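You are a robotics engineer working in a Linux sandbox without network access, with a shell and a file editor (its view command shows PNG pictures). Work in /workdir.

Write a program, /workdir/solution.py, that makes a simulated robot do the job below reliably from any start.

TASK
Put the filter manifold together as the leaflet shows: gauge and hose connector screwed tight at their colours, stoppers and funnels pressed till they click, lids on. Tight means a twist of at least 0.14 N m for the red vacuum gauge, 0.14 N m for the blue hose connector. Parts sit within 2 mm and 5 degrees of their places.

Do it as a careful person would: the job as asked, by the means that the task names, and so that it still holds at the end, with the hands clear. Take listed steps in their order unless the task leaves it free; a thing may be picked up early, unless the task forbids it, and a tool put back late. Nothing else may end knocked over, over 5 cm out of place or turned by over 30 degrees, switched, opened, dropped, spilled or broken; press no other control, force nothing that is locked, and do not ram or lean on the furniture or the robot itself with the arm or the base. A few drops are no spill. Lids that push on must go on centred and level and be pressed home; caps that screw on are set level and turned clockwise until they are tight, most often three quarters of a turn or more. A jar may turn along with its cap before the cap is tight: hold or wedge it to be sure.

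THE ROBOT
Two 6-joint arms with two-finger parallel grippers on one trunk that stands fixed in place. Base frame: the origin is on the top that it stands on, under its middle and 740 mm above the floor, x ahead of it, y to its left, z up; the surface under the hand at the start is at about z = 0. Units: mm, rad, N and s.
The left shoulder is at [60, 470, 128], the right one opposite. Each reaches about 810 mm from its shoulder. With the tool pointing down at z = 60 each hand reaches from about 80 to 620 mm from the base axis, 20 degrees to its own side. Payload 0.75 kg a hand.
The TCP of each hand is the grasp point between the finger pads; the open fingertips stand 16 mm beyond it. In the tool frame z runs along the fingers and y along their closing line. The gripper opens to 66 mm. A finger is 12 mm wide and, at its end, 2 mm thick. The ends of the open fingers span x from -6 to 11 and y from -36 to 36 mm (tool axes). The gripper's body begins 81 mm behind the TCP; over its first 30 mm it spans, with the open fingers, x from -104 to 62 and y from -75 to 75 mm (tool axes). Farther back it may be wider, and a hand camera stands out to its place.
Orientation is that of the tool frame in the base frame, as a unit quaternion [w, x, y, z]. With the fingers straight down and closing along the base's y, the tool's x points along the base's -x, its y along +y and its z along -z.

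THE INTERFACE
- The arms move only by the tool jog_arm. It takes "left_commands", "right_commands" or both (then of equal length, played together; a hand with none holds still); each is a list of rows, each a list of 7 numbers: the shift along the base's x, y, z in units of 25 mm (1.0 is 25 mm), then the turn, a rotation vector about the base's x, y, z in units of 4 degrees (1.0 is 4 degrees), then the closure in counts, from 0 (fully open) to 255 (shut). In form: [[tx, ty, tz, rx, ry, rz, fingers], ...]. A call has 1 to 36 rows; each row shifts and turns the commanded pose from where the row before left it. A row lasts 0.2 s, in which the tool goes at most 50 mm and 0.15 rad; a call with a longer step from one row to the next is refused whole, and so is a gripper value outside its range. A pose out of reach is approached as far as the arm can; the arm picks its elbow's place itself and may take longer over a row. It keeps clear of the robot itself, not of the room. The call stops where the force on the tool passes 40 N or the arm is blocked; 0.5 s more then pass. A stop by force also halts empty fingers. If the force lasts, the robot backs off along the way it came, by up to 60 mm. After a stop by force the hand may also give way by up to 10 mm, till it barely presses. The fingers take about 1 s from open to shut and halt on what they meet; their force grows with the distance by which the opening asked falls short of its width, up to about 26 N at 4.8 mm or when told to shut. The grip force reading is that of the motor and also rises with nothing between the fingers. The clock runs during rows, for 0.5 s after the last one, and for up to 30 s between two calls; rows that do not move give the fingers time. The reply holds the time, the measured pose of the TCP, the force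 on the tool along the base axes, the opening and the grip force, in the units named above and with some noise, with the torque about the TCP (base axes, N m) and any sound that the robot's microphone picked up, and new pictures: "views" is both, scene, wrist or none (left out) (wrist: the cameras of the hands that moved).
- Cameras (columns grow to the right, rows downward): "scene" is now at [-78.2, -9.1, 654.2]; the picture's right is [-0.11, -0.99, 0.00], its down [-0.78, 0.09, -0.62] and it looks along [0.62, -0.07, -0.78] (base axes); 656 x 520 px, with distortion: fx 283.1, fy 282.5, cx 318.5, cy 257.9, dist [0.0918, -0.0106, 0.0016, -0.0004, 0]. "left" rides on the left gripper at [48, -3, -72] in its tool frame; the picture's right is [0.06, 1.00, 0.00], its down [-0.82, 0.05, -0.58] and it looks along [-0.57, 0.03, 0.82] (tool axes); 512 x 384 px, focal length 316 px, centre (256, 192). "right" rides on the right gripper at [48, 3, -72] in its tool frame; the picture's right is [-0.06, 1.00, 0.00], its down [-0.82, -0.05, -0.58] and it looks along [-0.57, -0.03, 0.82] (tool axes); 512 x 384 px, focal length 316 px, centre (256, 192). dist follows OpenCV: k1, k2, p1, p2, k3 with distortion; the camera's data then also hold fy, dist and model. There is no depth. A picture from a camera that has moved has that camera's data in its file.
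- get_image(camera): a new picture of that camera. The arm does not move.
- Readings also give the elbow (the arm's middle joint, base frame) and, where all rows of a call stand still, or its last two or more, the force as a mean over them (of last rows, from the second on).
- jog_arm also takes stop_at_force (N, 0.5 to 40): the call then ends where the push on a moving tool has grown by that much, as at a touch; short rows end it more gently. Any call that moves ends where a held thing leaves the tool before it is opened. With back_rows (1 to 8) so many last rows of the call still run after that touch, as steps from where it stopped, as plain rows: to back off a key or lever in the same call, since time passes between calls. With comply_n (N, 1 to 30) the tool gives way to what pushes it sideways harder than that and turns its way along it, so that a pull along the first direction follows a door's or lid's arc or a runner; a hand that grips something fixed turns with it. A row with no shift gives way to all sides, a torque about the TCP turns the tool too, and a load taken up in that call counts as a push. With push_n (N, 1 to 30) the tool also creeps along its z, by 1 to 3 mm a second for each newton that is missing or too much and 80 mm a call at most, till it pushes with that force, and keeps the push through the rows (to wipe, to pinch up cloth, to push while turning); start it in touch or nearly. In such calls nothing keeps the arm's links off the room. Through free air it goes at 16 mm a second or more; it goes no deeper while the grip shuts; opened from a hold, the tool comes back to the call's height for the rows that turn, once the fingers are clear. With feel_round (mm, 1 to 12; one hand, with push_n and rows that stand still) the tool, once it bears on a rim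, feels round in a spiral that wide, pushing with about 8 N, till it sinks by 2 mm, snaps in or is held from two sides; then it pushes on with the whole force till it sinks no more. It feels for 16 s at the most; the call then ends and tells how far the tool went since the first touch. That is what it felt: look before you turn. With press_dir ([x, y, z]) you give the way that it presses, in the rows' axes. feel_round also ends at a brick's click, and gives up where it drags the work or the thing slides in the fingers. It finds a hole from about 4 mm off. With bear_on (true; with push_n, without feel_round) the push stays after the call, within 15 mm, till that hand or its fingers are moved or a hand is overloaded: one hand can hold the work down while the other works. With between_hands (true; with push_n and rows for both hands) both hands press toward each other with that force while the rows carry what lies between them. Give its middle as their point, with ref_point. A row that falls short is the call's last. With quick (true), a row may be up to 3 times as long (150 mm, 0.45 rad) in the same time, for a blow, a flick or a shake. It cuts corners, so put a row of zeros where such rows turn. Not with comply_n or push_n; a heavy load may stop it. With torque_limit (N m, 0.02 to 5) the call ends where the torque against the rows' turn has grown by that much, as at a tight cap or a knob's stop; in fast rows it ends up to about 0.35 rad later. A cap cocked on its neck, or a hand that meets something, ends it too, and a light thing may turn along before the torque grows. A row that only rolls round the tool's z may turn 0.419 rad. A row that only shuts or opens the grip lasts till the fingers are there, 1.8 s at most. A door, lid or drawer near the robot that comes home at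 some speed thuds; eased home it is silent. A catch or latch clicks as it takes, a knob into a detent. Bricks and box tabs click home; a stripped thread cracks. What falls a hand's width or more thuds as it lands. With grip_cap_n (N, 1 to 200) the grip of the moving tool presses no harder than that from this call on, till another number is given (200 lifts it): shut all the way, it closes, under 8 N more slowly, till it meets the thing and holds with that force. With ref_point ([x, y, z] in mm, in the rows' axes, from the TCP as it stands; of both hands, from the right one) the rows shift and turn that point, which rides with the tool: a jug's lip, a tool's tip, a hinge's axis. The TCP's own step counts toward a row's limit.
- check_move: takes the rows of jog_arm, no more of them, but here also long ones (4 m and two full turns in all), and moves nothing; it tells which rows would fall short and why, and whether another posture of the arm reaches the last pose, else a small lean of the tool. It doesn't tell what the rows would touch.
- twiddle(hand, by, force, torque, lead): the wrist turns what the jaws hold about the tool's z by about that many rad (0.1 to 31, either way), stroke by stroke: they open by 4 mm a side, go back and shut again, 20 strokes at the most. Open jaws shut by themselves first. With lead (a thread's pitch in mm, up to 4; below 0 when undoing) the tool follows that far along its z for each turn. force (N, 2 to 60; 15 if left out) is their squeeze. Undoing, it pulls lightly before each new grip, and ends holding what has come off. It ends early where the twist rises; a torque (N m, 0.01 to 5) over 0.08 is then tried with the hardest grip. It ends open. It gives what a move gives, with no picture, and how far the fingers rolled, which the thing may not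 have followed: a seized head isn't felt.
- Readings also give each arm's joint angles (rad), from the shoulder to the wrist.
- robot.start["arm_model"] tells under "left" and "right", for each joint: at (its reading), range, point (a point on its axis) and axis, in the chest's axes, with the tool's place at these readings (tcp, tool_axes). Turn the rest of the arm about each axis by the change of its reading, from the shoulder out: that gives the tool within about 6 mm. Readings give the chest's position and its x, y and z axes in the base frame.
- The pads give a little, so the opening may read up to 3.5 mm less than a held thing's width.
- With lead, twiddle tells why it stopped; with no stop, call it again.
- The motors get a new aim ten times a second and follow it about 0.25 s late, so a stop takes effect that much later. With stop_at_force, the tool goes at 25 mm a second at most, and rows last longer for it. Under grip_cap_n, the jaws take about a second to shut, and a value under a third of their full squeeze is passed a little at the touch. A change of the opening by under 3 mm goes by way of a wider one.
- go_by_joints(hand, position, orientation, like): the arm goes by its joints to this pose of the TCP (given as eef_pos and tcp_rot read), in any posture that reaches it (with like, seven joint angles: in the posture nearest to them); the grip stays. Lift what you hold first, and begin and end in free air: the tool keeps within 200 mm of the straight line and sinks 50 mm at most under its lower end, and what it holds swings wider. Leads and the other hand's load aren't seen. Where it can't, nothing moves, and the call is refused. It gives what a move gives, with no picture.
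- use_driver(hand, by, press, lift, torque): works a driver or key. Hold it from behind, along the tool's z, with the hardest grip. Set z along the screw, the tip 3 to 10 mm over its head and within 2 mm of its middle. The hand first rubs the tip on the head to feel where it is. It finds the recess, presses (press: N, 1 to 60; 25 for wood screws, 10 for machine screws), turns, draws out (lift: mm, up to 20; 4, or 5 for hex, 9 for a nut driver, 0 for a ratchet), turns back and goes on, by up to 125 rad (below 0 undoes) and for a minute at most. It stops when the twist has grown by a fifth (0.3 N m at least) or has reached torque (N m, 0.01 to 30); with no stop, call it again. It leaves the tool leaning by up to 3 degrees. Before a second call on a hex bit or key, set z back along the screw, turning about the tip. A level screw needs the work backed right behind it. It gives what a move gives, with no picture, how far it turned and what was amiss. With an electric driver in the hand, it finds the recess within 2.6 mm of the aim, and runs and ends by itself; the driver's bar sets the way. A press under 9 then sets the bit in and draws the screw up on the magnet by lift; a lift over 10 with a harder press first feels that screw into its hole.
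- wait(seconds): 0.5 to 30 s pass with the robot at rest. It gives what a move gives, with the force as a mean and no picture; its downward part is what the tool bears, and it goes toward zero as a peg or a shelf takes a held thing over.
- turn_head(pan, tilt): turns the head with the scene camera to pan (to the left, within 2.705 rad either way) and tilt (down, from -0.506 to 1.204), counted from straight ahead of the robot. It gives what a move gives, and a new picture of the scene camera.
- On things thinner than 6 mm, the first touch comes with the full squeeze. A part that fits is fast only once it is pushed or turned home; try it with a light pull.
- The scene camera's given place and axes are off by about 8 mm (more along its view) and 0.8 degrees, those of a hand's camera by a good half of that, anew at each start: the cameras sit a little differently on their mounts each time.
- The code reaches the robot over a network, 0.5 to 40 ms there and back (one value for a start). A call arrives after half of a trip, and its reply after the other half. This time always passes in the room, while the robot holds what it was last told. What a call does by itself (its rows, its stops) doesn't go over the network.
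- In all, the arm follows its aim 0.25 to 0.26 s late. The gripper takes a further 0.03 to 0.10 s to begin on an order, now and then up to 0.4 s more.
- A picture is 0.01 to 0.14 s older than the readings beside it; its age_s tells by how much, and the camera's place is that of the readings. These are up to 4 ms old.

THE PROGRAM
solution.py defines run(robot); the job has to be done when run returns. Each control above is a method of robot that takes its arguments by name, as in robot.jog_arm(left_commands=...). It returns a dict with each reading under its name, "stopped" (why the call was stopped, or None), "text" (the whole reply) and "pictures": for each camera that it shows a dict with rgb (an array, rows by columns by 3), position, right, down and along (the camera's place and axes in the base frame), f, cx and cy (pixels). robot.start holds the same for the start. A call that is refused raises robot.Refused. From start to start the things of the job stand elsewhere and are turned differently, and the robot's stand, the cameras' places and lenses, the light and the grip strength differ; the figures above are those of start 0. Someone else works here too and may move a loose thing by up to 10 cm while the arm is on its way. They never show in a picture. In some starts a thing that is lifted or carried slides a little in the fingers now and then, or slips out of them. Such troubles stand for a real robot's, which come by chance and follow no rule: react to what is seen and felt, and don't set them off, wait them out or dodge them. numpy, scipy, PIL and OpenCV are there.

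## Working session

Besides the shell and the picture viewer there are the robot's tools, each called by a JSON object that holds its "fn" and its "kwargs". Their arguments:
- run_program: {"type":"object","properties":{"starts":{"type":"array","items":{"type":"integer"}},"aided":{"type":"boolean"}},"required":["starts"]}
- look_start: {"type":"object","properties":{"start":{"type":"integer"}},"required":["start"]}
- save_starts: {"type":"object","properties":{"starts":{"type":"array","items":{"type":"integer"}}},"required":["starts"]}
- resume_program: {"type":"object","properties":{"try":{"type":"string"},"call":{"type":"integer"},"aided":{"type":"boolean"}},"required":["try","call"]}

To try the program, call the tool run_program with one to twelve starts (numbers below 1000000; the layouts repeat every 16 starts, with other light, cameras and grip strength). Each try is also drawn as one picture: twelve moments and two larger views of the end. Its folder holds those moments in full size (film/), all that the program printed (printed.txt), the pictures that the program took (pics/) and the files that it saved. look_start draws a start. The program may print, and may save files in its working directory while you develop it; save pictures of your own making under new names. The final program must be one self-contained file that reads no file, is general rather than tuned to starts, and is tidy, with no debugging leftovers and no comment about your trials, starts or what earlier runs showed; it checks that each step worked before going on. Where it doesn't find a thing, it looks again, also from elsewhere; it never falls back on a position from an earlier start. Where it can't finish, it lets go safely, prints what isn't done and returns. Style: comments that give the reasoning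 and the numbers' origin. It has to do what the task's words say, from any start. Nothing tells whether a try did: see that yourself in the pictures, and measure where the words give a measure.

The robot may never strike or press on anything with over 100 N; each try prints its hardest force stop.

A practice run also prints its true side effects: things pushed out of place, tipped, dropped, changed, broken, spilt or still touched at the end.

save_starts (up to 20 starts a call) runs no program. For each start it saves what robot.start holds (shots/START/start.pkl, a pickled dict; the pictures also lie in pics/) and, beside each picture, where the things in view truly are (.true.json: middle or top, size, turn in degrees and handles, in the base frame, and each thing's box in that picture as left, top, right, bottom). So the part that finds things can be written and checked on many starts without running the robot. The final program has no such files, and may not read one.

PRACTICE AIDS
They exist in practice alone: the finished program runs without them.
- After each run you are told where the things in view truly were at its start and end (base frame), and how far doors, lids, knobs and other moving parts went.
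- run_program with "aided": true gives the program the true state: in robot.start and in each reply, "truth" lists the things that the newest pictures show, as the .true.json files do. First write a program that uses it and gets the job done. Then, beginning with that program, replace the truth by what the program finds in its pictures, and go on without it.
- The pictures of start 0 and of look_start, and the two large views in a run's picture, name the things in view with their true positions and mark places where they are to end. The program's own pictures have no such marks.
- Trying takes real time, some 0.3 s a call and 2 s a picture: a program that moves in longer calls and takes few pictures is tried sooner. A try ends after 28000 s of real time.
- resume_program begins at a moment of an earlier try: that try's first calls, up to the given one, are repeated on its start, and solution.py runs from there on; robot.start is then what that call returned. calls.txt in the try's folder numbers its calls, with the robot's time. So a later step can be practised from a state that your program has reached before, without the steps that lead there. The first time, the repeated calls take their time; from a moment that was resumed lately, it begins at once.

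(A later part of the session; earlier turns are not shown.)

```bash
cd /workdir; mkdir -p tmp; cat > mont.py <<'E'
import pickle, cv2, numpy as np
for g in range(4):
    ims=[]
    for s in range(g*4,g*4+4):
        d=pickle.load(open(f'shots/{s}/start.pkl','rb'))
        im=d['pictures']['scene']['rgb'][110:440,20:620,::-1]
        im=cv2.resize(im,None,fx=1.6,fy=1.6,interpolation=cv2.INTER_CUBIC)
        cv2.putText(im,str(s),(10,30),0,1,(0,0,255),2)
        ims.append(im)
    cv2.imwrite(f'tmp/m{g}.png',np.vstack([np.hstack(ims[:2]),np.hstack(ims[2:])]))
E
python3 mont.py
python3 - <<'E'
import json
for s in range(16):
    t=json.load(open(f'/workdir/shots/{s}/pics/000_scene.true.json'))['things']
    print('---',s)
    for x in sorted(t,key=lambda x:x['name']):
        print('  ',x['name'],x['centre'],x['size'],x['yaw'],x['tilt'],x['foot_top_z'], {k:v for k,v in x.items() if k not in ('name','centre','size','yaw','tilt','foot_top_z','box')} or '')
E
```

```text
--- 0
   blue stopper [301.0, 378.0, 15.0] [36.0, 36.0, 25.0] -84.0 15 [-2.0, 33.0] 
   blue stopper [236.0, 238.0, 16.0] [36.0, 36.0, 25.0] 36.0 20 [-4.0, 36.0] 
   blue stopper [144.0, 130.0, 13.0] [36.0, 36.0, 25.0] -47.0 0 [0.0, 25.0] 
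   filter base [519.0, 387.0, 16.0] [52.0, 52.0, 50.0] 92.0 60 [-22.0, 54.0] 
   filter base [505.0, 199.0, 25.0] [52.0, 52.0, 50.0] -52.0 0 [0.0, 51.0] 
   filter base [196.0, 26.0, 25.0] [52.0, 52.0, 50.0] -180.0 0 [0.0, 51.0] 
   filter funnel [465.0, -251.0, 43.0] [60.0, 60.0, 78.0] 51.0 10 [-2.0, 89.0] 
   filter funnel [613.0, -375.0, 39.0] [60.0, 60.0, 78.0] -40.0 0 [0.0, 78.0] 
   filter funnel [647.0, -515.0, 39.0] [60.0, 60.0, 78.0] -58.0 0 [0.0, 78.0] 
   funnel lid [367.0, -307.0, 19.0] [60.0, 60.0, 25.0] -90.0 0 [6.0, 31.0] 
   funnel lid [406.0, -399.0, 19.0] [60.0, 60.0, 25.0] 123.0 0 [6.0, 31.0] 
   funnel lid [367.0, -483.0, 19.0] [60.0, 60.0, 25.0] -90.0 0 [6.0, 31.0] 
   glass frit [367.0, 323.0, 17.0] [44.0, 44.0, 9.0] -90.0 0 [12.0, 21.0] 
   glass frit [367.0, 235.0, 17.0] [44.0, 44.0, 9.0] -90.0 0 [12.0, 21.0] 
   glass frit [367.0, 147.0, 17.0] [44.0, 44.0, 9.0] -90.0 0 [12.0, 21.0] 
   steel manifold [336.0, -79.0, 38.0] [322.0, 120.0, 75.0] -89.0 0 [0.0, 75.0] 
--- 1
   blue stopper [233.0, 253.0, 15.0] [36.0, 36.0, 25.0] -165.0 16 [-3.0, 34.0] 
   blue stopper [183.0, 166.0, 13.0] [36.0, 36.0, 25.0] 134.0 0 [0.0, 25.0] 
   blue stopper [187.0, 68.0, 13.0] [36.0, 36.0, 25.0] -61.0 0 [0.0, 25.0] 
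   filter base [624.0, 207.0, 25.0] [52.0, 52.0, 50.0] -164.0 0 [0.0, 51.0] 
   filter base [611.0, 327.0, 25.0] [52.0, 52.0, 50.0] -101.0 0 [0.0, 51.0] 
   filter base [335.0, -1.0, 25.0] [52.0, 52.0, 50.0] -24.0 0 [0.0, 51.0] 
   filter funnel [455.0, -307.0, 45.0] [60.0, 60.0, 78.0] -90.0 0 [6.0, 84.0] 
   filter funnel [517.0, -405.0, 42.0] [60.0, 60.0, 78.0] 13.0 7 [-1.0, 86.0] 
   filter funnel [628.0, -430.0, 39.0] [60.0, 60.0, 78.0] -12.0 0 [0.0, 78.0] 
   funnel lid [367.0, -307.0, 19.0] [60.0, 60.0, 25.0] -90.0 0 [6.0, 31.0] 
   funnel lid [367.0, -395.0, 19.0] [60.0, 60.0, 25.0] -90.0 0 [6.0, 31.0] 
   funnel lid [355.0, -556.0, 16.0] [60.0, 60.0, 25.0] 89.0 9 [-1.0, 33.0] 
   glass frit [367.0, 323.0, 17.0] [44.0, 44.0, 9.0] -90.0 0 [12.0, 21.0] 
   glass frit [367.0, 235.0, 17.0] [44.0, 44.0, 9.0] -90.0 0 [12.0, 21.0] 
   glass frit [367.0, 147.0, 17.0] [44.0, 44.0, 9.0] -90.0 0 [12.0, 21.0] 
   steel manifold [303.0, -147.0, 38.0] [322.0, 120.0, 75.0] -8.0 0 [0.0, 75.0] 
--- 2
   blue stopper [186.0, 383.0, 16.0] [36.0, 36.0, 25.0] 25.0 18 [-4.0, 35.0] 
   blue stopper [117.0, 254.0, 13.0] [36.0, 36.0, 25.0] 101.0 0 [0.0, 25.0] 
   blue stopper [227.0, 222.0, 19.0] [36.0, 36.0, 25.0] -15.0 0 [6.0, 31.0] 
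   filter base [419.0, 336.0, 31.0] [52.0, 52.0, 50.0] 29.0 0 [6.0, 57.0] 
   filter base [526.0, 252.0, 25.0] [52.0, 52.0, 50.0] -171.0 0 [0.0, 51.0] 
   filter base [373.0, 96.0, 25.0] [52.0, 52.0, 50.0] -98.0 0 [0.0, 51.0] 
   filter funnel [386.0, -148.0, 39.0] [60.0, 60.0, 78.0] -96.0 0 [0.0, 78.0] 
   filter funnel [458.0, -342.0, 43.0] [60.0, 60.0, 78.0] -7.0 9 [-1.0, 87.0] 
   filter funnel [405.0, -433.0, 45.0] [60.0, 60.0, 78.0] -90.0 0 [6.0, 84.0] 
   funnel lid [317.0, -257.0, 19.0] [60.0, 60.0, 25.0] -90.0 0 [6.0, 31.0] 
   funnel lid [317.0, -345.0, 19.0] [60.0, 60.0, 25.0] -90.0 0 [6.0, 31.0] 
   funnel lid [320.0, -462.0, 19.0] [60.0, 60.0, 25.0] -90.0 0 [6.0, 31.0] 
   glass frit [319.0, 373.0, 17.0] [44.0, 44.0, 9.0] -92.0 0 [12.0, 21.0] 
   glass frit [316.0, 286.0, 17.0] [44.0, 44.0, 9.0] -92.0 0 [12.0, 21.0] 
   glass frit [314.0, 198.0, 17.0] [44.0, 44.0, 9.0] -92.0 0 [12.0, 21.0] 
   steel manifold [267.0, -24.0, 38.0] [322.0, 120.0, 75.0] 175.0 0 [0.0, 75.0] 
--- 3
   blue stopper [313.0, 293.0, 19.0] [36.0, 36.0, 25.0] 89.0 0 [6.0, 31.0] 
   blue stopper [282.0, 235.0, 19.0] [36.0, 36.0, 25.0] -90.0 0 [6.0, 31.0] 
   blue stopper [147.0, 155.0, 13.0] [36.0, 36.0, 25.0] 68.0 0 [0.0, 25.0] 
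   filter base [446.0, 378.0, 25.0] [52.0, 52.0, 50.0] -150.0 0 [0.0, 51.0] 
   filter base [577.0, 222.0, 25.0] [52.0, 52.0, 50.0] -103.0 0 [0.0, 51.0] 
   filter base [239.0, 371.0, 25.0] [52.0, 52.0, 50.0] 21.0 0 [0.0, 51.0] 
   filter funnel [448.0, -187.0, 39.0] [60.0, 60.0, 78.0] -116.0 0 [0.0, 78.0] 
   filter funnel [485.0, -396.0, 45.0] [60.0, 60.0, 78.0] -5.0 0 [6.0, 84.0] 
   filter funnel [442.0, -519.0, 45.0] [60.0, 60.0, 78.0] -123.0 0 [6.0, 84.0] 
   funnel lid [367.0, -307.0, 19.0] [60.0, 60.0, 25.0] -90.0 0 [6.0, 31.0] 
   funnel lid [367.0, -395.0, 19.0] [60.0, 60.0, 25.0] -90.0 0 [6.0, 31.0] 
   funnel lid [347.0, -487.0, 19.0] [60.0, 60.0, 25.0] -5.0 0 [6.0, 31.0] 
   glass frit [367.0, 323.0, 17.0] [44.0, 44.0, 9.0] -90.0 0 [12.0, 21.0] 
   glass frit [367.0, 235.0, 17.0] [44.0, 44.0, 9.0] -90.0 0 [12.0, 21.0] 
   glass frit [367.0, 147.0, 17.0] [44.0, 44.0, 9.0] -90.0 0 [12.0, 21.0] 
   steel manifold [330.0, -80.0, 38.0] [322.0, 120.0, 75.0] -90.0 0 [0.0, 75.0] 
--- 4
   blue stopper [202.0, 351.0, 13.0] [36.0, 36.0, 25.0] 149.0 0 [0.0, 25.0] 
   blue stopper [292.0, 206.0, 19.0] [36.0, 36.0, 25.0] -104.0 0 [6.0, 31.0] 
   blue stopper [167.0, 100.0, 13.0] [36.0, 36.0, 25.0] -131.0 0 [0.0, 25.0] 
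   filter base [465.0, 386.0, 25.0] [52.0, 52.0, 50.0] -176.0 0 [0.0, 51.0] 
   filter base [595.0, 244.0, 25.0] [52.0, 52.0, 50.0] -88.0 0 [0.0, 51.0] 
   filter base [348.0, 58.0, 25.0] [52.0, 52.0, 50.0] 56.0 0 [0.0, 51.0] 
   filter funnel [455.0, -307.0, 45.0] [60.0, 60.0, 78.0] -90.0 0 [6.0, 84.0] 
   filter funnel [517.0, -399.0, 43.0] [60.0, 60.0, 78.0] -118.0 7 [-1.0, 86.0] 
   filter funnel [497.0, -529.0, 42.0] [60.0, 60.0, 78.0] -91.0 7 [-1.0, 86.0] 
   funnel lid [367.0, -307.0, 19.0] [60.0, 60.0, 25.0] -90.0 0 [6.0, 31.0] 
   funnel lid [367.0, -395.0, 19.0] [60.0, 60.0, 25.0] -90.0 0 [6.0, 31.0] 
   funnel lid [389.0, -479.0, 19.0] [60.0, 60.0, 25.0] -96.0 0 [6.0, 31.0] 
   glass frit [367.0, 323.0, 17.0] [44.0, 44.0, 9.0] -90.0 0 [12.0, 21.0] 
   glass frit [367.0, 235.0, 17.0] [44.0, 44.0, 9.0] -90.0 0 [12.0, 21.0] 
   glass frit [367.0, 147.0, 17.0] [44.0, 44.0, 9.0] -90.0 0 [12.0, 21.0] 
   steel manifold [329.0, -116.0, 38.0] [322.0, 120.0, 75.0] 24.0 0 [0.0, 75.0] 
--- 5
   blue stopper [206.0, 398.0, 19.0] [36.0, 36.0, 25.0] -95.0 0 [6.0, 31.0] 
   blue stopper [258.0, 263.0, 19.0] [36.0, 36.0, 25.0] 2.0 0 [6.0, 31.0] 
   blue stopper [96.0, 145.0, 13.0] [36.0, 36.0, 25.0] -46.0 0 [0.0, 25.0] 
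   filter base [580.0, 339.0, 25.0] [52.0, 52.0, 50.0] -10.0 0 [0.0, 51.0] 
   filter base [118.0, 285.0, 25.0] [52.0, 52.0, 50.0] 75.0 0 [0.0, 51.0] 
   filter base [369.0, 282.0, 22.0] [52.0, 52.0, 50.0] 90.0 60 [-15.0, 59.0] 
   filter funnel [403.0, -230.0, 45.0] [60.0, 60.0, 78.0] 10.0 0 [6.0, 84.0] 
   filter funnel [405.0, -345.0, 45.0] [60.0, 60.0, 78.0] -90.0 0 [6.0, 84.0] 
   filter funnel [434.0, -487.0, 42.0] [60.0, 60.0, 78.0] -161.0 7 [0.0, 85.0] 
   funnel lid [317.0, -257.0, 19.0] [60.0, 60.0, 25.0] -90.0 0 [6.0, 31.0] 
   funnel lid [297.0, -354.0, 19.0] [60.0, 60.0, 25.0] -91.0 0 [6.0, 31.0] 
   funnel lid [317.0, -433.0, 19.0] [60.0, 60.0, 25.0] -90.0 0 [6.0, 31.0] 
   glass frit [317.0, 373.0, 17.0] [44.0, 44.0, 9.0] -90.0 0 [12.0, 21.0] 
   glass frit [310.0, 286.0, 17.0] [44.0, 44.0, 9.0] -90.0 0 [12.0, 21.0] 
   glass frit [317.0, 197.0, 17.0] [44.0, 44.0, 9.0] -90.0 0 [12.0, 21.0] 
   steel manifold [277.0, -27.0, 38.0] [322.0, 120.0, 75.0] -87.0 0 [0.0, 75.0] 
--- 6
   blue stopper [270.0, 342.0, 19.0] [36.0, 36.0, 25.0] 123.0 0 [6.0, 31.0] 
   blue stopper [272.0, 209.0, 19.0] [36.0, 36.0, 25.0] 17.0 0 [6.0, 31.0] 
   blue stopper [181.0, 78.0, 13.0] [36.0, 36.0, 25.0] -144.0 0 [0.0, 25.0] 
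   filter base [196.0, 293.0, 25.0] [52.0, 52.0, 50.0] -111.0 0 [0.0, 51.0] 
   filter base [493.0, 335.0, 31.0] [52.0, 52.0, 50.0] 102.0 0 [6.0, 57.0] 
   filter base [500.0, 416.0, 31.0] [52.0, 52.0, 50.0] -114.0 0 [6.0, 57.0] 
   filter funnel [624.0, -304.0, 39.0] [60.0, 60.0, 78.0] 116.0 0 [0.0, 78.0] 
   filter funnel [455.0, -345.0, 45.0] [60.0, 60.0, 78.0] -90.0 0 [6.0, 84.0] 
   filter funnel [631.0, -412.0, 39.0] [60.0, 60.0, 78.0] -54.0 0 [0.0, 78.0] 
   funnel lid [367.0, -257.0, 19.0] [60.0, 60.0, 25.0] -90.0 0 [6.0, 31.0] 
   funnel lid [367.0, -345.0, 19.0] [60.0, 60.0, 25.0] -90.0 0 [6.0, 31.0] 
   funnel lid [388.0, -474.0, 19.0] [60.0, 60.0, 25.0] 18.0 0 [6.0, 31.0] 
   glass frit [375.0, 374.0, 17.0] [44.0, 44.0, 9.0] -88.0 0 [12.0, 21.0] 
   glass frit [378.0, 286.0, 17.0] [44.0, 44.0, 9.0] -88.0 0 [12.0, 21.0] 
   glass frit [381.0, 198.0, 17.0] [44.0, 44.0, 9.0] -88.0 0 [12.0, 21.0] 
   steel manifold [336.0, -68.0, 38.0] [322.0, 120.0, 75.0] -173.0 0 [0.0, 75.0] 
--- 7
   blue stopper [199.0, 404.0, 13.0] [36.0, 36.0, 25.0] 99.0 0 [0.0, 25.0] 
   blue stopper [166.0, 274.0, 13.0] [36.0, 36.0, 25.0] 143.0 0 [0.0, 25.0] 
   blue stopper [258.0, 222.0, 19.0] [36.0, 36.0, 25.0] -56.0 0 [6.0, 31.0] 
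   filter base [620.0, 266.0, 25.0] [52.0, 52.0, 50.0] -43.0 0 [0.0, 51.0] 
   filter base [465.0, 412.0, 31.0] [52.0, 52.0, 50.0] -127.0 0 [6.0, 57.0] 
   filter base [292.0, 370.0, 31.0] [52.0, 52.0, 50.0] 78.0 0 [6.0, 57.0] 
   filter funnel [449.0, -217.0, 45.0] [60.0, 60.0, 78.0] 8.0 0 [6.0, 84.0] 
   filter funnel [512.0, -346.0, 43.0] [60.0, 60.0, 78.0] 125.0 8 [-2.0, 88.0] 
   filter funnel [475.0, -475.0, 43.0] [60.0, 60.0, 78.0] -92.0 10 [-2.0, 89.0] 
   funnel lid [367.0, -257.0, 19.0] [60.0, 60.0, 25.0] -90.0 0 [6.0, 31.0] 
   funnel lid [367.0, -345.0, 19.0] [60.0, 60.0, 25.0] -90.0 0 [6.0, 31.0] 
   funnel lid [367.0, -433.0, 19.0] [60.0, 60.0, 25.0] -90.0 0 [6.0, 31.0] 
   glass frit [367.0, 373.0, 17.0] [44.0, 44.0, 9.0] -90.0 0 [12.0, 21.0] 
   glass frit [367.0, 285.0, 17.0] [44.0, 44.0, 9.0] -90.0 0 [12.0, 21.0] 
   glass frit [367.0, 197.0, 17.0] [44.0, 44.0, 9.0] -90.0 0 [12.0, 21.0] 
   steel manifold [336.0, -61.0, 38.0] [322.0, 120.0, 75.0] 18.0 0 [0.0, 75.0] 
--- 8
   blue stopper [232.0, 346.0, 15.0] [36.0, 36.0, 25.0] -83.0 16 [-2.0, 33.0] 
   blue stopper [250.0, 261.0, 19.0] [36.0, 36.0, 25.0] 118.0 0 [6.0, 31.0] 
   blue stopper [194.0, 93.0, 13.0] [36.0, 36.0, 25.0] -138.0 0 [0.0, 25.0] 
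   filter base [429.0, 406.0, 31.0] [52.0, 52.0, 50.0] -179.0 0 [6.0, 57.0] 
   filter base [441.0, -82.0, 25.0] [52.0, 52.0, 50.0] 15.0 0 [0.0, 51.0] 
   filter base [443.0, 234.0, 31.0] [52.0, 52.0, 50.0] -171.0 0 [6.0, 57.0] 
   filter funnel [465.0, -189.0, 42.0] [60.0, 60.0, 78.0] -41.0 7 [-1.0, 86.0] 
   filter funnel [591.0, -342.0, 39.0] [60.0, 60.0, 78.0] 152.0 0 [0.0, 78.0] 
   filter funnel [487.0, -483.0, 42.0] [60.0, 60.0, 78.0] 82.0 7 [-2.0, 87.0] 
   funnel lid [367.0, -257.0, 19.0] [60.0, 60.0, 25.0] -90.0 0 [6.0, 31.0] 
   funnel lid [367.0, -345.0, 19.0] [60.0, 60.0, 25.0] -90.0 0 [6.0, 31.0] 
   funnel lid [367.0, -433.0, 19.0] [60.0, 60.0, 25.0] -90.0 0 [6.0, 31.0] 
   glass frit [367.0, 373.0, 17.0] [44.0, 44.0, 9.0] -90.0 0 [12.0, 21.0] 
   glass frit [367.0, 285.0, 17.0] [44.0, 44.0, 9.0] -90.0 0 [12.0, 21.0] 
   glass frit [367.0, 197.0, 17.0] [44.0, 44.0, 9.0] -90.0 0 [12.0, 21.0] 
   steel manifold [330.0, -30.0, 38.0] [322.0, 120.0, 75.0] -90.0 0 [0.0, 75.0] 
--- 9
   blue stopper [176.0, 332.0, 13.0] [36.0, 36.0, 25.0] 35.0 0 [0.0, 25.0] 
   blue stopper [259.0, 175.0, 19.0] [36.0, 36.0, 25.0] 6.0 0 [6.0, 31.0] 
   blue stopper [149.0, 70.0, 13.0] [36.0, 36.0, 25.0] 67.0 0 [0.0, 25.0] 
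   filter base [460.0, 39.0, 25.0] [52.0, 52.0, 50.0] 165.0 0 [0.0, 51.0] 
   filter base [482.0, 293.0, 31.0] [52.0, 52.0, 50.0] 39.0 0 [6.0, 57.0] 
   filter base [374.0, -39.0, 25.0] [52.0, 52.0, 50.0] 45.0 0 [0.0, 51.0] 
   filter funnel [455.0, -307.0, 45.0] [60.0, 60.0, 78.0] -90.0 0 [6.0, 84.0] 
   filter funnel [560.0, -454.0, 39.0] [60.0, 60.0, 78.0] -145.0 0 [0.0, 78.0] 
   filter funnel [466.0, -523.0, 45.0] [60.0, 60.0, 78.0] -104.0 0 [6.0, 84.0] 
   funnel lid [367.0, -307.0, 19.0] [60.0, 60.0, 25.0] -90.0 0 [6.0, 31.0] 
   funnel lid [367.0, -395.0, 19.0] [60.0, 60.0, 25.0] -90.0 0 [6.0, 31.0] 
   funnel lid [367.0, -483.0, 19.0] [60.0, 60.0, 25.0] -90.0 0 [6.0, 31.0] 
   glass frit [367.0, 323.0, 17.0] [44.0, 44.0, 9.0] -90.0 0 [12.0, 21.0] 
   glass frit [367.0, 235.0, 17.0] [44.0, 44.0, 9.0] -90.0 0 [12.0, 21.0] 
   glass frit [367.0, 147.0, 17.0] [44.0, 44.0, 9.0] -90.0 0 [12.0, 21.0] 
   steel manifold [340.0, -172.0, 38.0] [322.0, 120.0, 75.0] 3.0 0 [0.0, 75.0] 
--- 10
   blue stopper [258.0, 287.0, 19.0] [36.0, 36.0, 25.0] 0.0 0 [6.0, 31.0] 
   blue stopper [252.0, 193.0, 19.0] [36.0, 36.0, 25.0] -22.0 0 [6.0, 31.0] 
   blue stopper [170.0, 147.0, 13.0] [36.0, 36.0, 25.0] 12.0 0 [0.0, 25.0] 
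   filter base [606.0, 224.0, 25.0] [52.0, 52.0, 50.0] 157.0 0 [0.0, 51.0] 
   filter base [459.0, 21.0, 25.0] [52.0, 52.0, 50.0] 152.0 0 [0.0, 51.0] 
   filter base [132.0, 271.0, 25.0] [52.0, 52.0, 50.0] 127.0 0 [0.0, 51.0] 
   filter funnel [470.0, -241.0, 42.0] [60.0, 60.0, 78.0] 88.0 7 [0.0, 85.0] 
   filter funnel [455.0, -395.0, 45.0] [60.0, 60.0, 78.0] -90.0 0 [6.0, 84.0] 
   filter funnel [620.0, -417.0, 39.0] [60.0, 60.0, 78.0] 75.0 0 [0.0, 78.0] 
   funnel lid [367.0, -307.0, 19.0] [60.0, 60.0, 25.0] -90.0 0 [6.0, 31.0] 
   funnel lid [367.0, -395.0, 19.0] [60.0, 60.0, 25.0] -90.0 0 [6.0, 31.0] 
   funnel lid [367.0, -483.0, 19.0] [60.0, 60.0, 25.0] -90.0 0 [6.0, 31.0] 
   glass frit [367.0, 323.0, 17.0] [44.0, 44.0, 9.0] -90.0 0 [12.0, 21.0] 
   glass frit [367.0, 235.0, 17.0] [44.0, 44.0, 9.0] -90.0 0 [12.0, 21.0] 
   glass frit [367.0, 147.0, 17.0] [44.0, 44.0, 9.0] -90.0 0 [12.0, 21.0] 
   steel manifold [330.0, -80.0, 38.0] [322.0, 120.0, 75.0] -90.0 0 [0.0, 75.0] 
--- 11
   blue stopper [258.0, 338.0, 19.0] [36.0, 36.0, 25.0] 56.0 0 [6.0, 31.0] 
   blue stopper [227.0, 274.0, 19.0] [36.0, 36.0, 25.0] -136.0 0 [6.0, 31.0] 
   blue stopper [201.0, 149.0, 19.0] [36.0, 36.0, 25.0] -17.0 0 [6.0, 31.0] 
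   filter base [424.0, 304.0, 31.0] [52.0, 52.0, 50.0] 5.0 0 [6.0, 57.0] 
   filter base [511.0, 260.0, 25.0] [52.0, 52.0, 50.0] -67.0 0 [0.0, 51.0] 
   filter base [395.0, 51.0, 25.0] [52.0, 52.0, 50.0] 75.0 0 [0.0, 51.0] 
   filter funnel [417.0, -253.0, 44.0] [60.0, 60.0, 78.0] 141.0 10 [-2.0, 89.0] 
   filter funnel [405.0, -395.0, 45.0] [60.0, 60.0, 78.0] -90.0 0 [6.0, 84.0] 
   filter funnel [406.0, -498.0, 45.0] [60.0, 60.0, 78.0] 144.0 0 [6.0, 84.0] 
   funnel lid [317.0, -307.0, 19.0] [60.0, 60.0, 25.0] -90.0 0 [6.0, 31.0] 
   funnel lid [317.0, -395.0, 19.0] [60.0, 60.0, 25.0] -90.0 0 [6.0, 31.0] 
   funnel lid [311.0, -519.0, 19.0] [60.0, 60.0, 25.0] -152.0 0 [6.0, 31.0] 
   glass frit [317.0, 323.0, 17.0] [44.0, 44.0, 9.0] -90.0 0 [12.0, 21.0] 
   glass frit [317.0, 235.0, 17.0] [44.0, 44.0, 9.0] -90.0 0 [12.0, 21.0] 
   glass frit [317.0, 147.0, 17.0] [44.0, 44.0, 9.0] -90.0 0 [12.0, 21.0] 
   steel manifold [284.0, -82.0, 38.0] [322.0, 120.0, 75.0] -91.0 0 [0.0, 75.0] 
--- 12
   blue stopper [248.0, 380.0, 13.0] [36.0, 36.0, 25.0] -143.0 0 [0.0, 25.0] 
   blue stopper [134.0, 197.0, 13.0] [36.0, 36.0, 25.0] -51.0 0 [0.0, 25.0] 
   blue stopper [198.0, 211.0, 13.0] [36.0, 36.0, 25.0] 96.0 0 [0.0, 25.0] 
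   filter base [538.0, 317.0, 25.0] [52.0, 52.0, 50.0] -123.0 0 [0.0, 51.0] 
   filter base [263.0, 168.0, 31.0] [52.0, 52.0, 50.0] 20.0 0 [6.0, 57.0] 
   filter base [458.0, 112.0, 31.0] [52.0, 52.0, 50.0] 164.0 0 [6.0, 57.0] 
   filter funnel [469.0, -191.0, 39.0] [60.0, 60.0, 78.0] 2.0 0 [0.0, 78.0] 
   filter funnel [455.0, -395.0, 45.0] [60.0, 60.0, 78.0] -90.0 0 [6.0, 84.0] 
   filter funnel [455.0, -483.0, 45.0] [60.0, 60.0, 78.0] -90.0 0 [6.0, 84.0] 
   funnel lid [393.0, -308.0, 19.0] [60.0, 60.0, 25.0] 145.0 0 [6.0, 31.0] 
   funnel lid [367.0, -395.0, 19.0] [60.0, 60.0, 25.0] -90.0 0 [6.0, 31.0] 
   funnel lid [367.0, -493.0, 19.0] [60.0, 60.0, 25.0] -21.0 0 [6.0, 31.0] 
   glass frit [367.0, 323.0, 17.0] [44.0, 44.0, 9.0] -90.0 0 [12.0, 21.0] 
   glass frit [367.0, 235.0, 17.0] [44.0, 44.0, 9.0] -90.0 0 [12.0, 21.0] 
   glass frit [367.0, 147.0, 17.0] [44.0, 44.0, 9.0] -90.0 0 [12.0, 21.0] 
   steel manifold [323.0, -79.0, 38.0] [322.0, 120.0, 75.0] -88.0 0 [0.0, 75.0] 
--- 13
   blue stopper [198.0, 348.0, 13.0] [36.0, 36.0, 25.0] 176.0 0 [0.0, 25.0] 
   blue stopper [253.0, 248.0, 19.0] [36.0, 36.0, 25.0] 169.0 0 [6.0, 31.0] 
   blue stopper [193.0, 145.0, 13.0] [36.0, 36.0, 25.0] 176.0 0 [0.0, 25.0] 
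   filter base [437.0, 355.0, 31.0] [52.0, 52.0, 50.0] -82.0 0 [6.0, 57.0] 
   filter base [602.0, 209.0, 25.0] [52.0, 52.0, 50.0] -13.0 0 [0.0, 51.0] 
   filter base [370.0, 55.0, 25.0] [52.0, 52.0, 50.0] -92.0 0 [0.0, 51.0] 
   filter funnel [455.0, -307.0, 45.0] [60.0, 60.0, 78.0] -90.0 0 [6.0, 84.0] 
   filter funnel [455.0, -395.0, 45.0] [60.0, 60.0, 78.0] -90.0 0 [6.0, 84.0] 
   filter funnel [420.0, -482.0, 45.0] [60.0, 60.0, 78.0] -150.0 0 [6.0, 84.0] 
   funnel lid [367.0, -307.0, 19.0] [60.0, 60.0, 25.0] -90.0 0 [6.0, 31.0] 
   funnel lid [367.0, -395.0, 19.0] [60.0, 60.0, 25.0] -90.0 0 [6.0, 31.0] 
   funnel lid [321.0, -519.0, 19.0] [60.0, 60.0, 25.0] -101.0 0 [6.0, 31.0] 
   glass frit [367.0, 323.0, 17.0] [44.0, 44.0, 9.0] -90.0 0 [12.0, 21.0] 
   glass frit [367.0, 235.0, 17.0] [44.0, 44.0, 9.0] -90.0 0 [12.0, 21.0] 
   glass frit [367.0, 147.0, 17.0] [44.0, 44.0, 9.0] -90.0 0 [12.0, 21.0] 
   steel manifold [330.0, -115.0, 38.0] [322.0, 120.0, 75.0] 21.0 0 [0.0, 75.0] 
--- 14
   blue stopper [236.0, 400.0, 19.0] [36.0, 36.0, 25.0] -11.0 0 [6.0, 31.0] 
   blue stopper [171.0, 264.0, 15.0] [36.0, 36.0, 25.0] -40.0 73 [-11.0, 42.0] 
   blue stopper [90.0, 184.0, 13.0] [36.0, 36.0, 25.0] -113.0 0 [0.0, 25.0] 
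   filter base [423.0, 119.0, 25.0] [52.0, 52.0, 50.0] 54.0 0 [0.0, 51.0] 
   filter base [429.0, 211.0, 31.0] [52.0, 52.0, 50.0] 48.0 0 [6.0, 57.0] 
   filter base [156.0, 77.0, 25.0] [52.0, 52.0, 50.0] -134.0 0 [0.0, 51.0] 
   filter funnel [413.0, -152.0, 39.0] [60.0, 60.0, 78.0] -166.0 0 [0.0, 78.0] 
   filter funnel [431.0, -341.0, 45.0] [60.0, 60.0, 78.0] -108.0 0 [6.0, 84.0] 
   filter funnel [421.0, -480.0, 44.0] [60.0, 60.0, 78.0] -142.0 10 [-2.0, 89.0] 
   funnel lid [317.0, -257.0, 19.0] [60.0, 60.0, 25.0] -90.0 0 [6.0, 31.0] 
   funnel lid [317.0, -345.0, 19.0] [60.0, 60.0, 25.0] -90.0 0 [6.0, 31.0] 
   funnel lid [316.0, -467.0, 19.0] [60.0, 60.0, 25.0] -22.0 0 [6.0, 31.0] 
   glass frit [317.0, 373.0, 17.0] [44.0, 44.0, 9.0] -90.0 0 [12.0, 21.0] 
   glass frit [317.0, 285.0, 17.0] [44.0, 44.0, 9.0] -90.0 0 [12.0, 21.0] 
   glass frit [317.0, 197.0, 17.0] [44.0, 44.0, 9.0] -90.0 0 [12.0, 21.0] 
   steel manifold [286.0, -32.0, 38.0] [322.0, 120.0, 75.0] -90.0 0 [0.0, 75.0] 
--- 15
   blue stopper [232.0, 373.0, 19.0] [36.0, 36.0, 25.0] -90.0 0 [6.0, 31.0] 
   blue stopper [246.0, 192.0, 19.0] [36.0, 36.0, 25.0] 117.0 0 [6.0, 31.0] 
   blue stopper [113.0, 116.0, 13.0] [36.0, 36.0, 25.0] -51.0 0 [0.0, 25.0] 
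   filter base [414.0, 402.0, 31.0] [52.0, 52.0, 50.0] -10.0 0 [6.0, 57.0] 
   filter base [105.0, 245.0, 25.0] [52.0, 52.0, 50.0] -121.0 0 [0.0, 51.0] 
   filter base [165.0, 32.0, 25.0] [52.0, 52.0, 50.0] 53.0 0 [0.0, 51.0] 
   filter funnel [421.0, -132.0, 39.0] [60.0, 60.0, 78.0] -101.0 0 [0.0, 78.0] 
   filter funnel [443.0, -346.0, 45.0] [60.0, 60.0, 78.0] -46.0 0 [6.0, 84.0] 
   filter funnel [551.0, -445.0, 39.0] [60.0, 60.0, 78.0] -38.0 0 [0.0, 78.0] 
   funnel lid [317.0, -257.0, 19.0] [60.0, 60.0, 25.0] -90.0 0 [6.0, 31.0] 
   funnel lid [317.0, -345.0, 19.0] [60.0, 60.0, 25.0] -90.0 0 [6.0, 31.0] 
   funnel lid [317.0, -433.0, 19.0] [60.0, 60.0, 25.0] -90.0 0 [6.0, 31.0] 
   glass frit [317.0, 373.0, 17.0] [44.0, 44.0, 9.0] -90.0 0 [12.0, 21.0] 
   glass frit [317.0, 285.0, 17.0] [44.0, 44.0, 9.0] -90.0 0 [12.0, 21.0] 
   glass frit [317.0, 197.0, 17.0] [44.0, 44.0, 9.0] -90.0 0 [12.0, 21.0] 
   steel manifold [290.0, -24.0, 38.0] [322.0, 120.0, 75.0] -88.0 0 [0.0, 75.0] 
```

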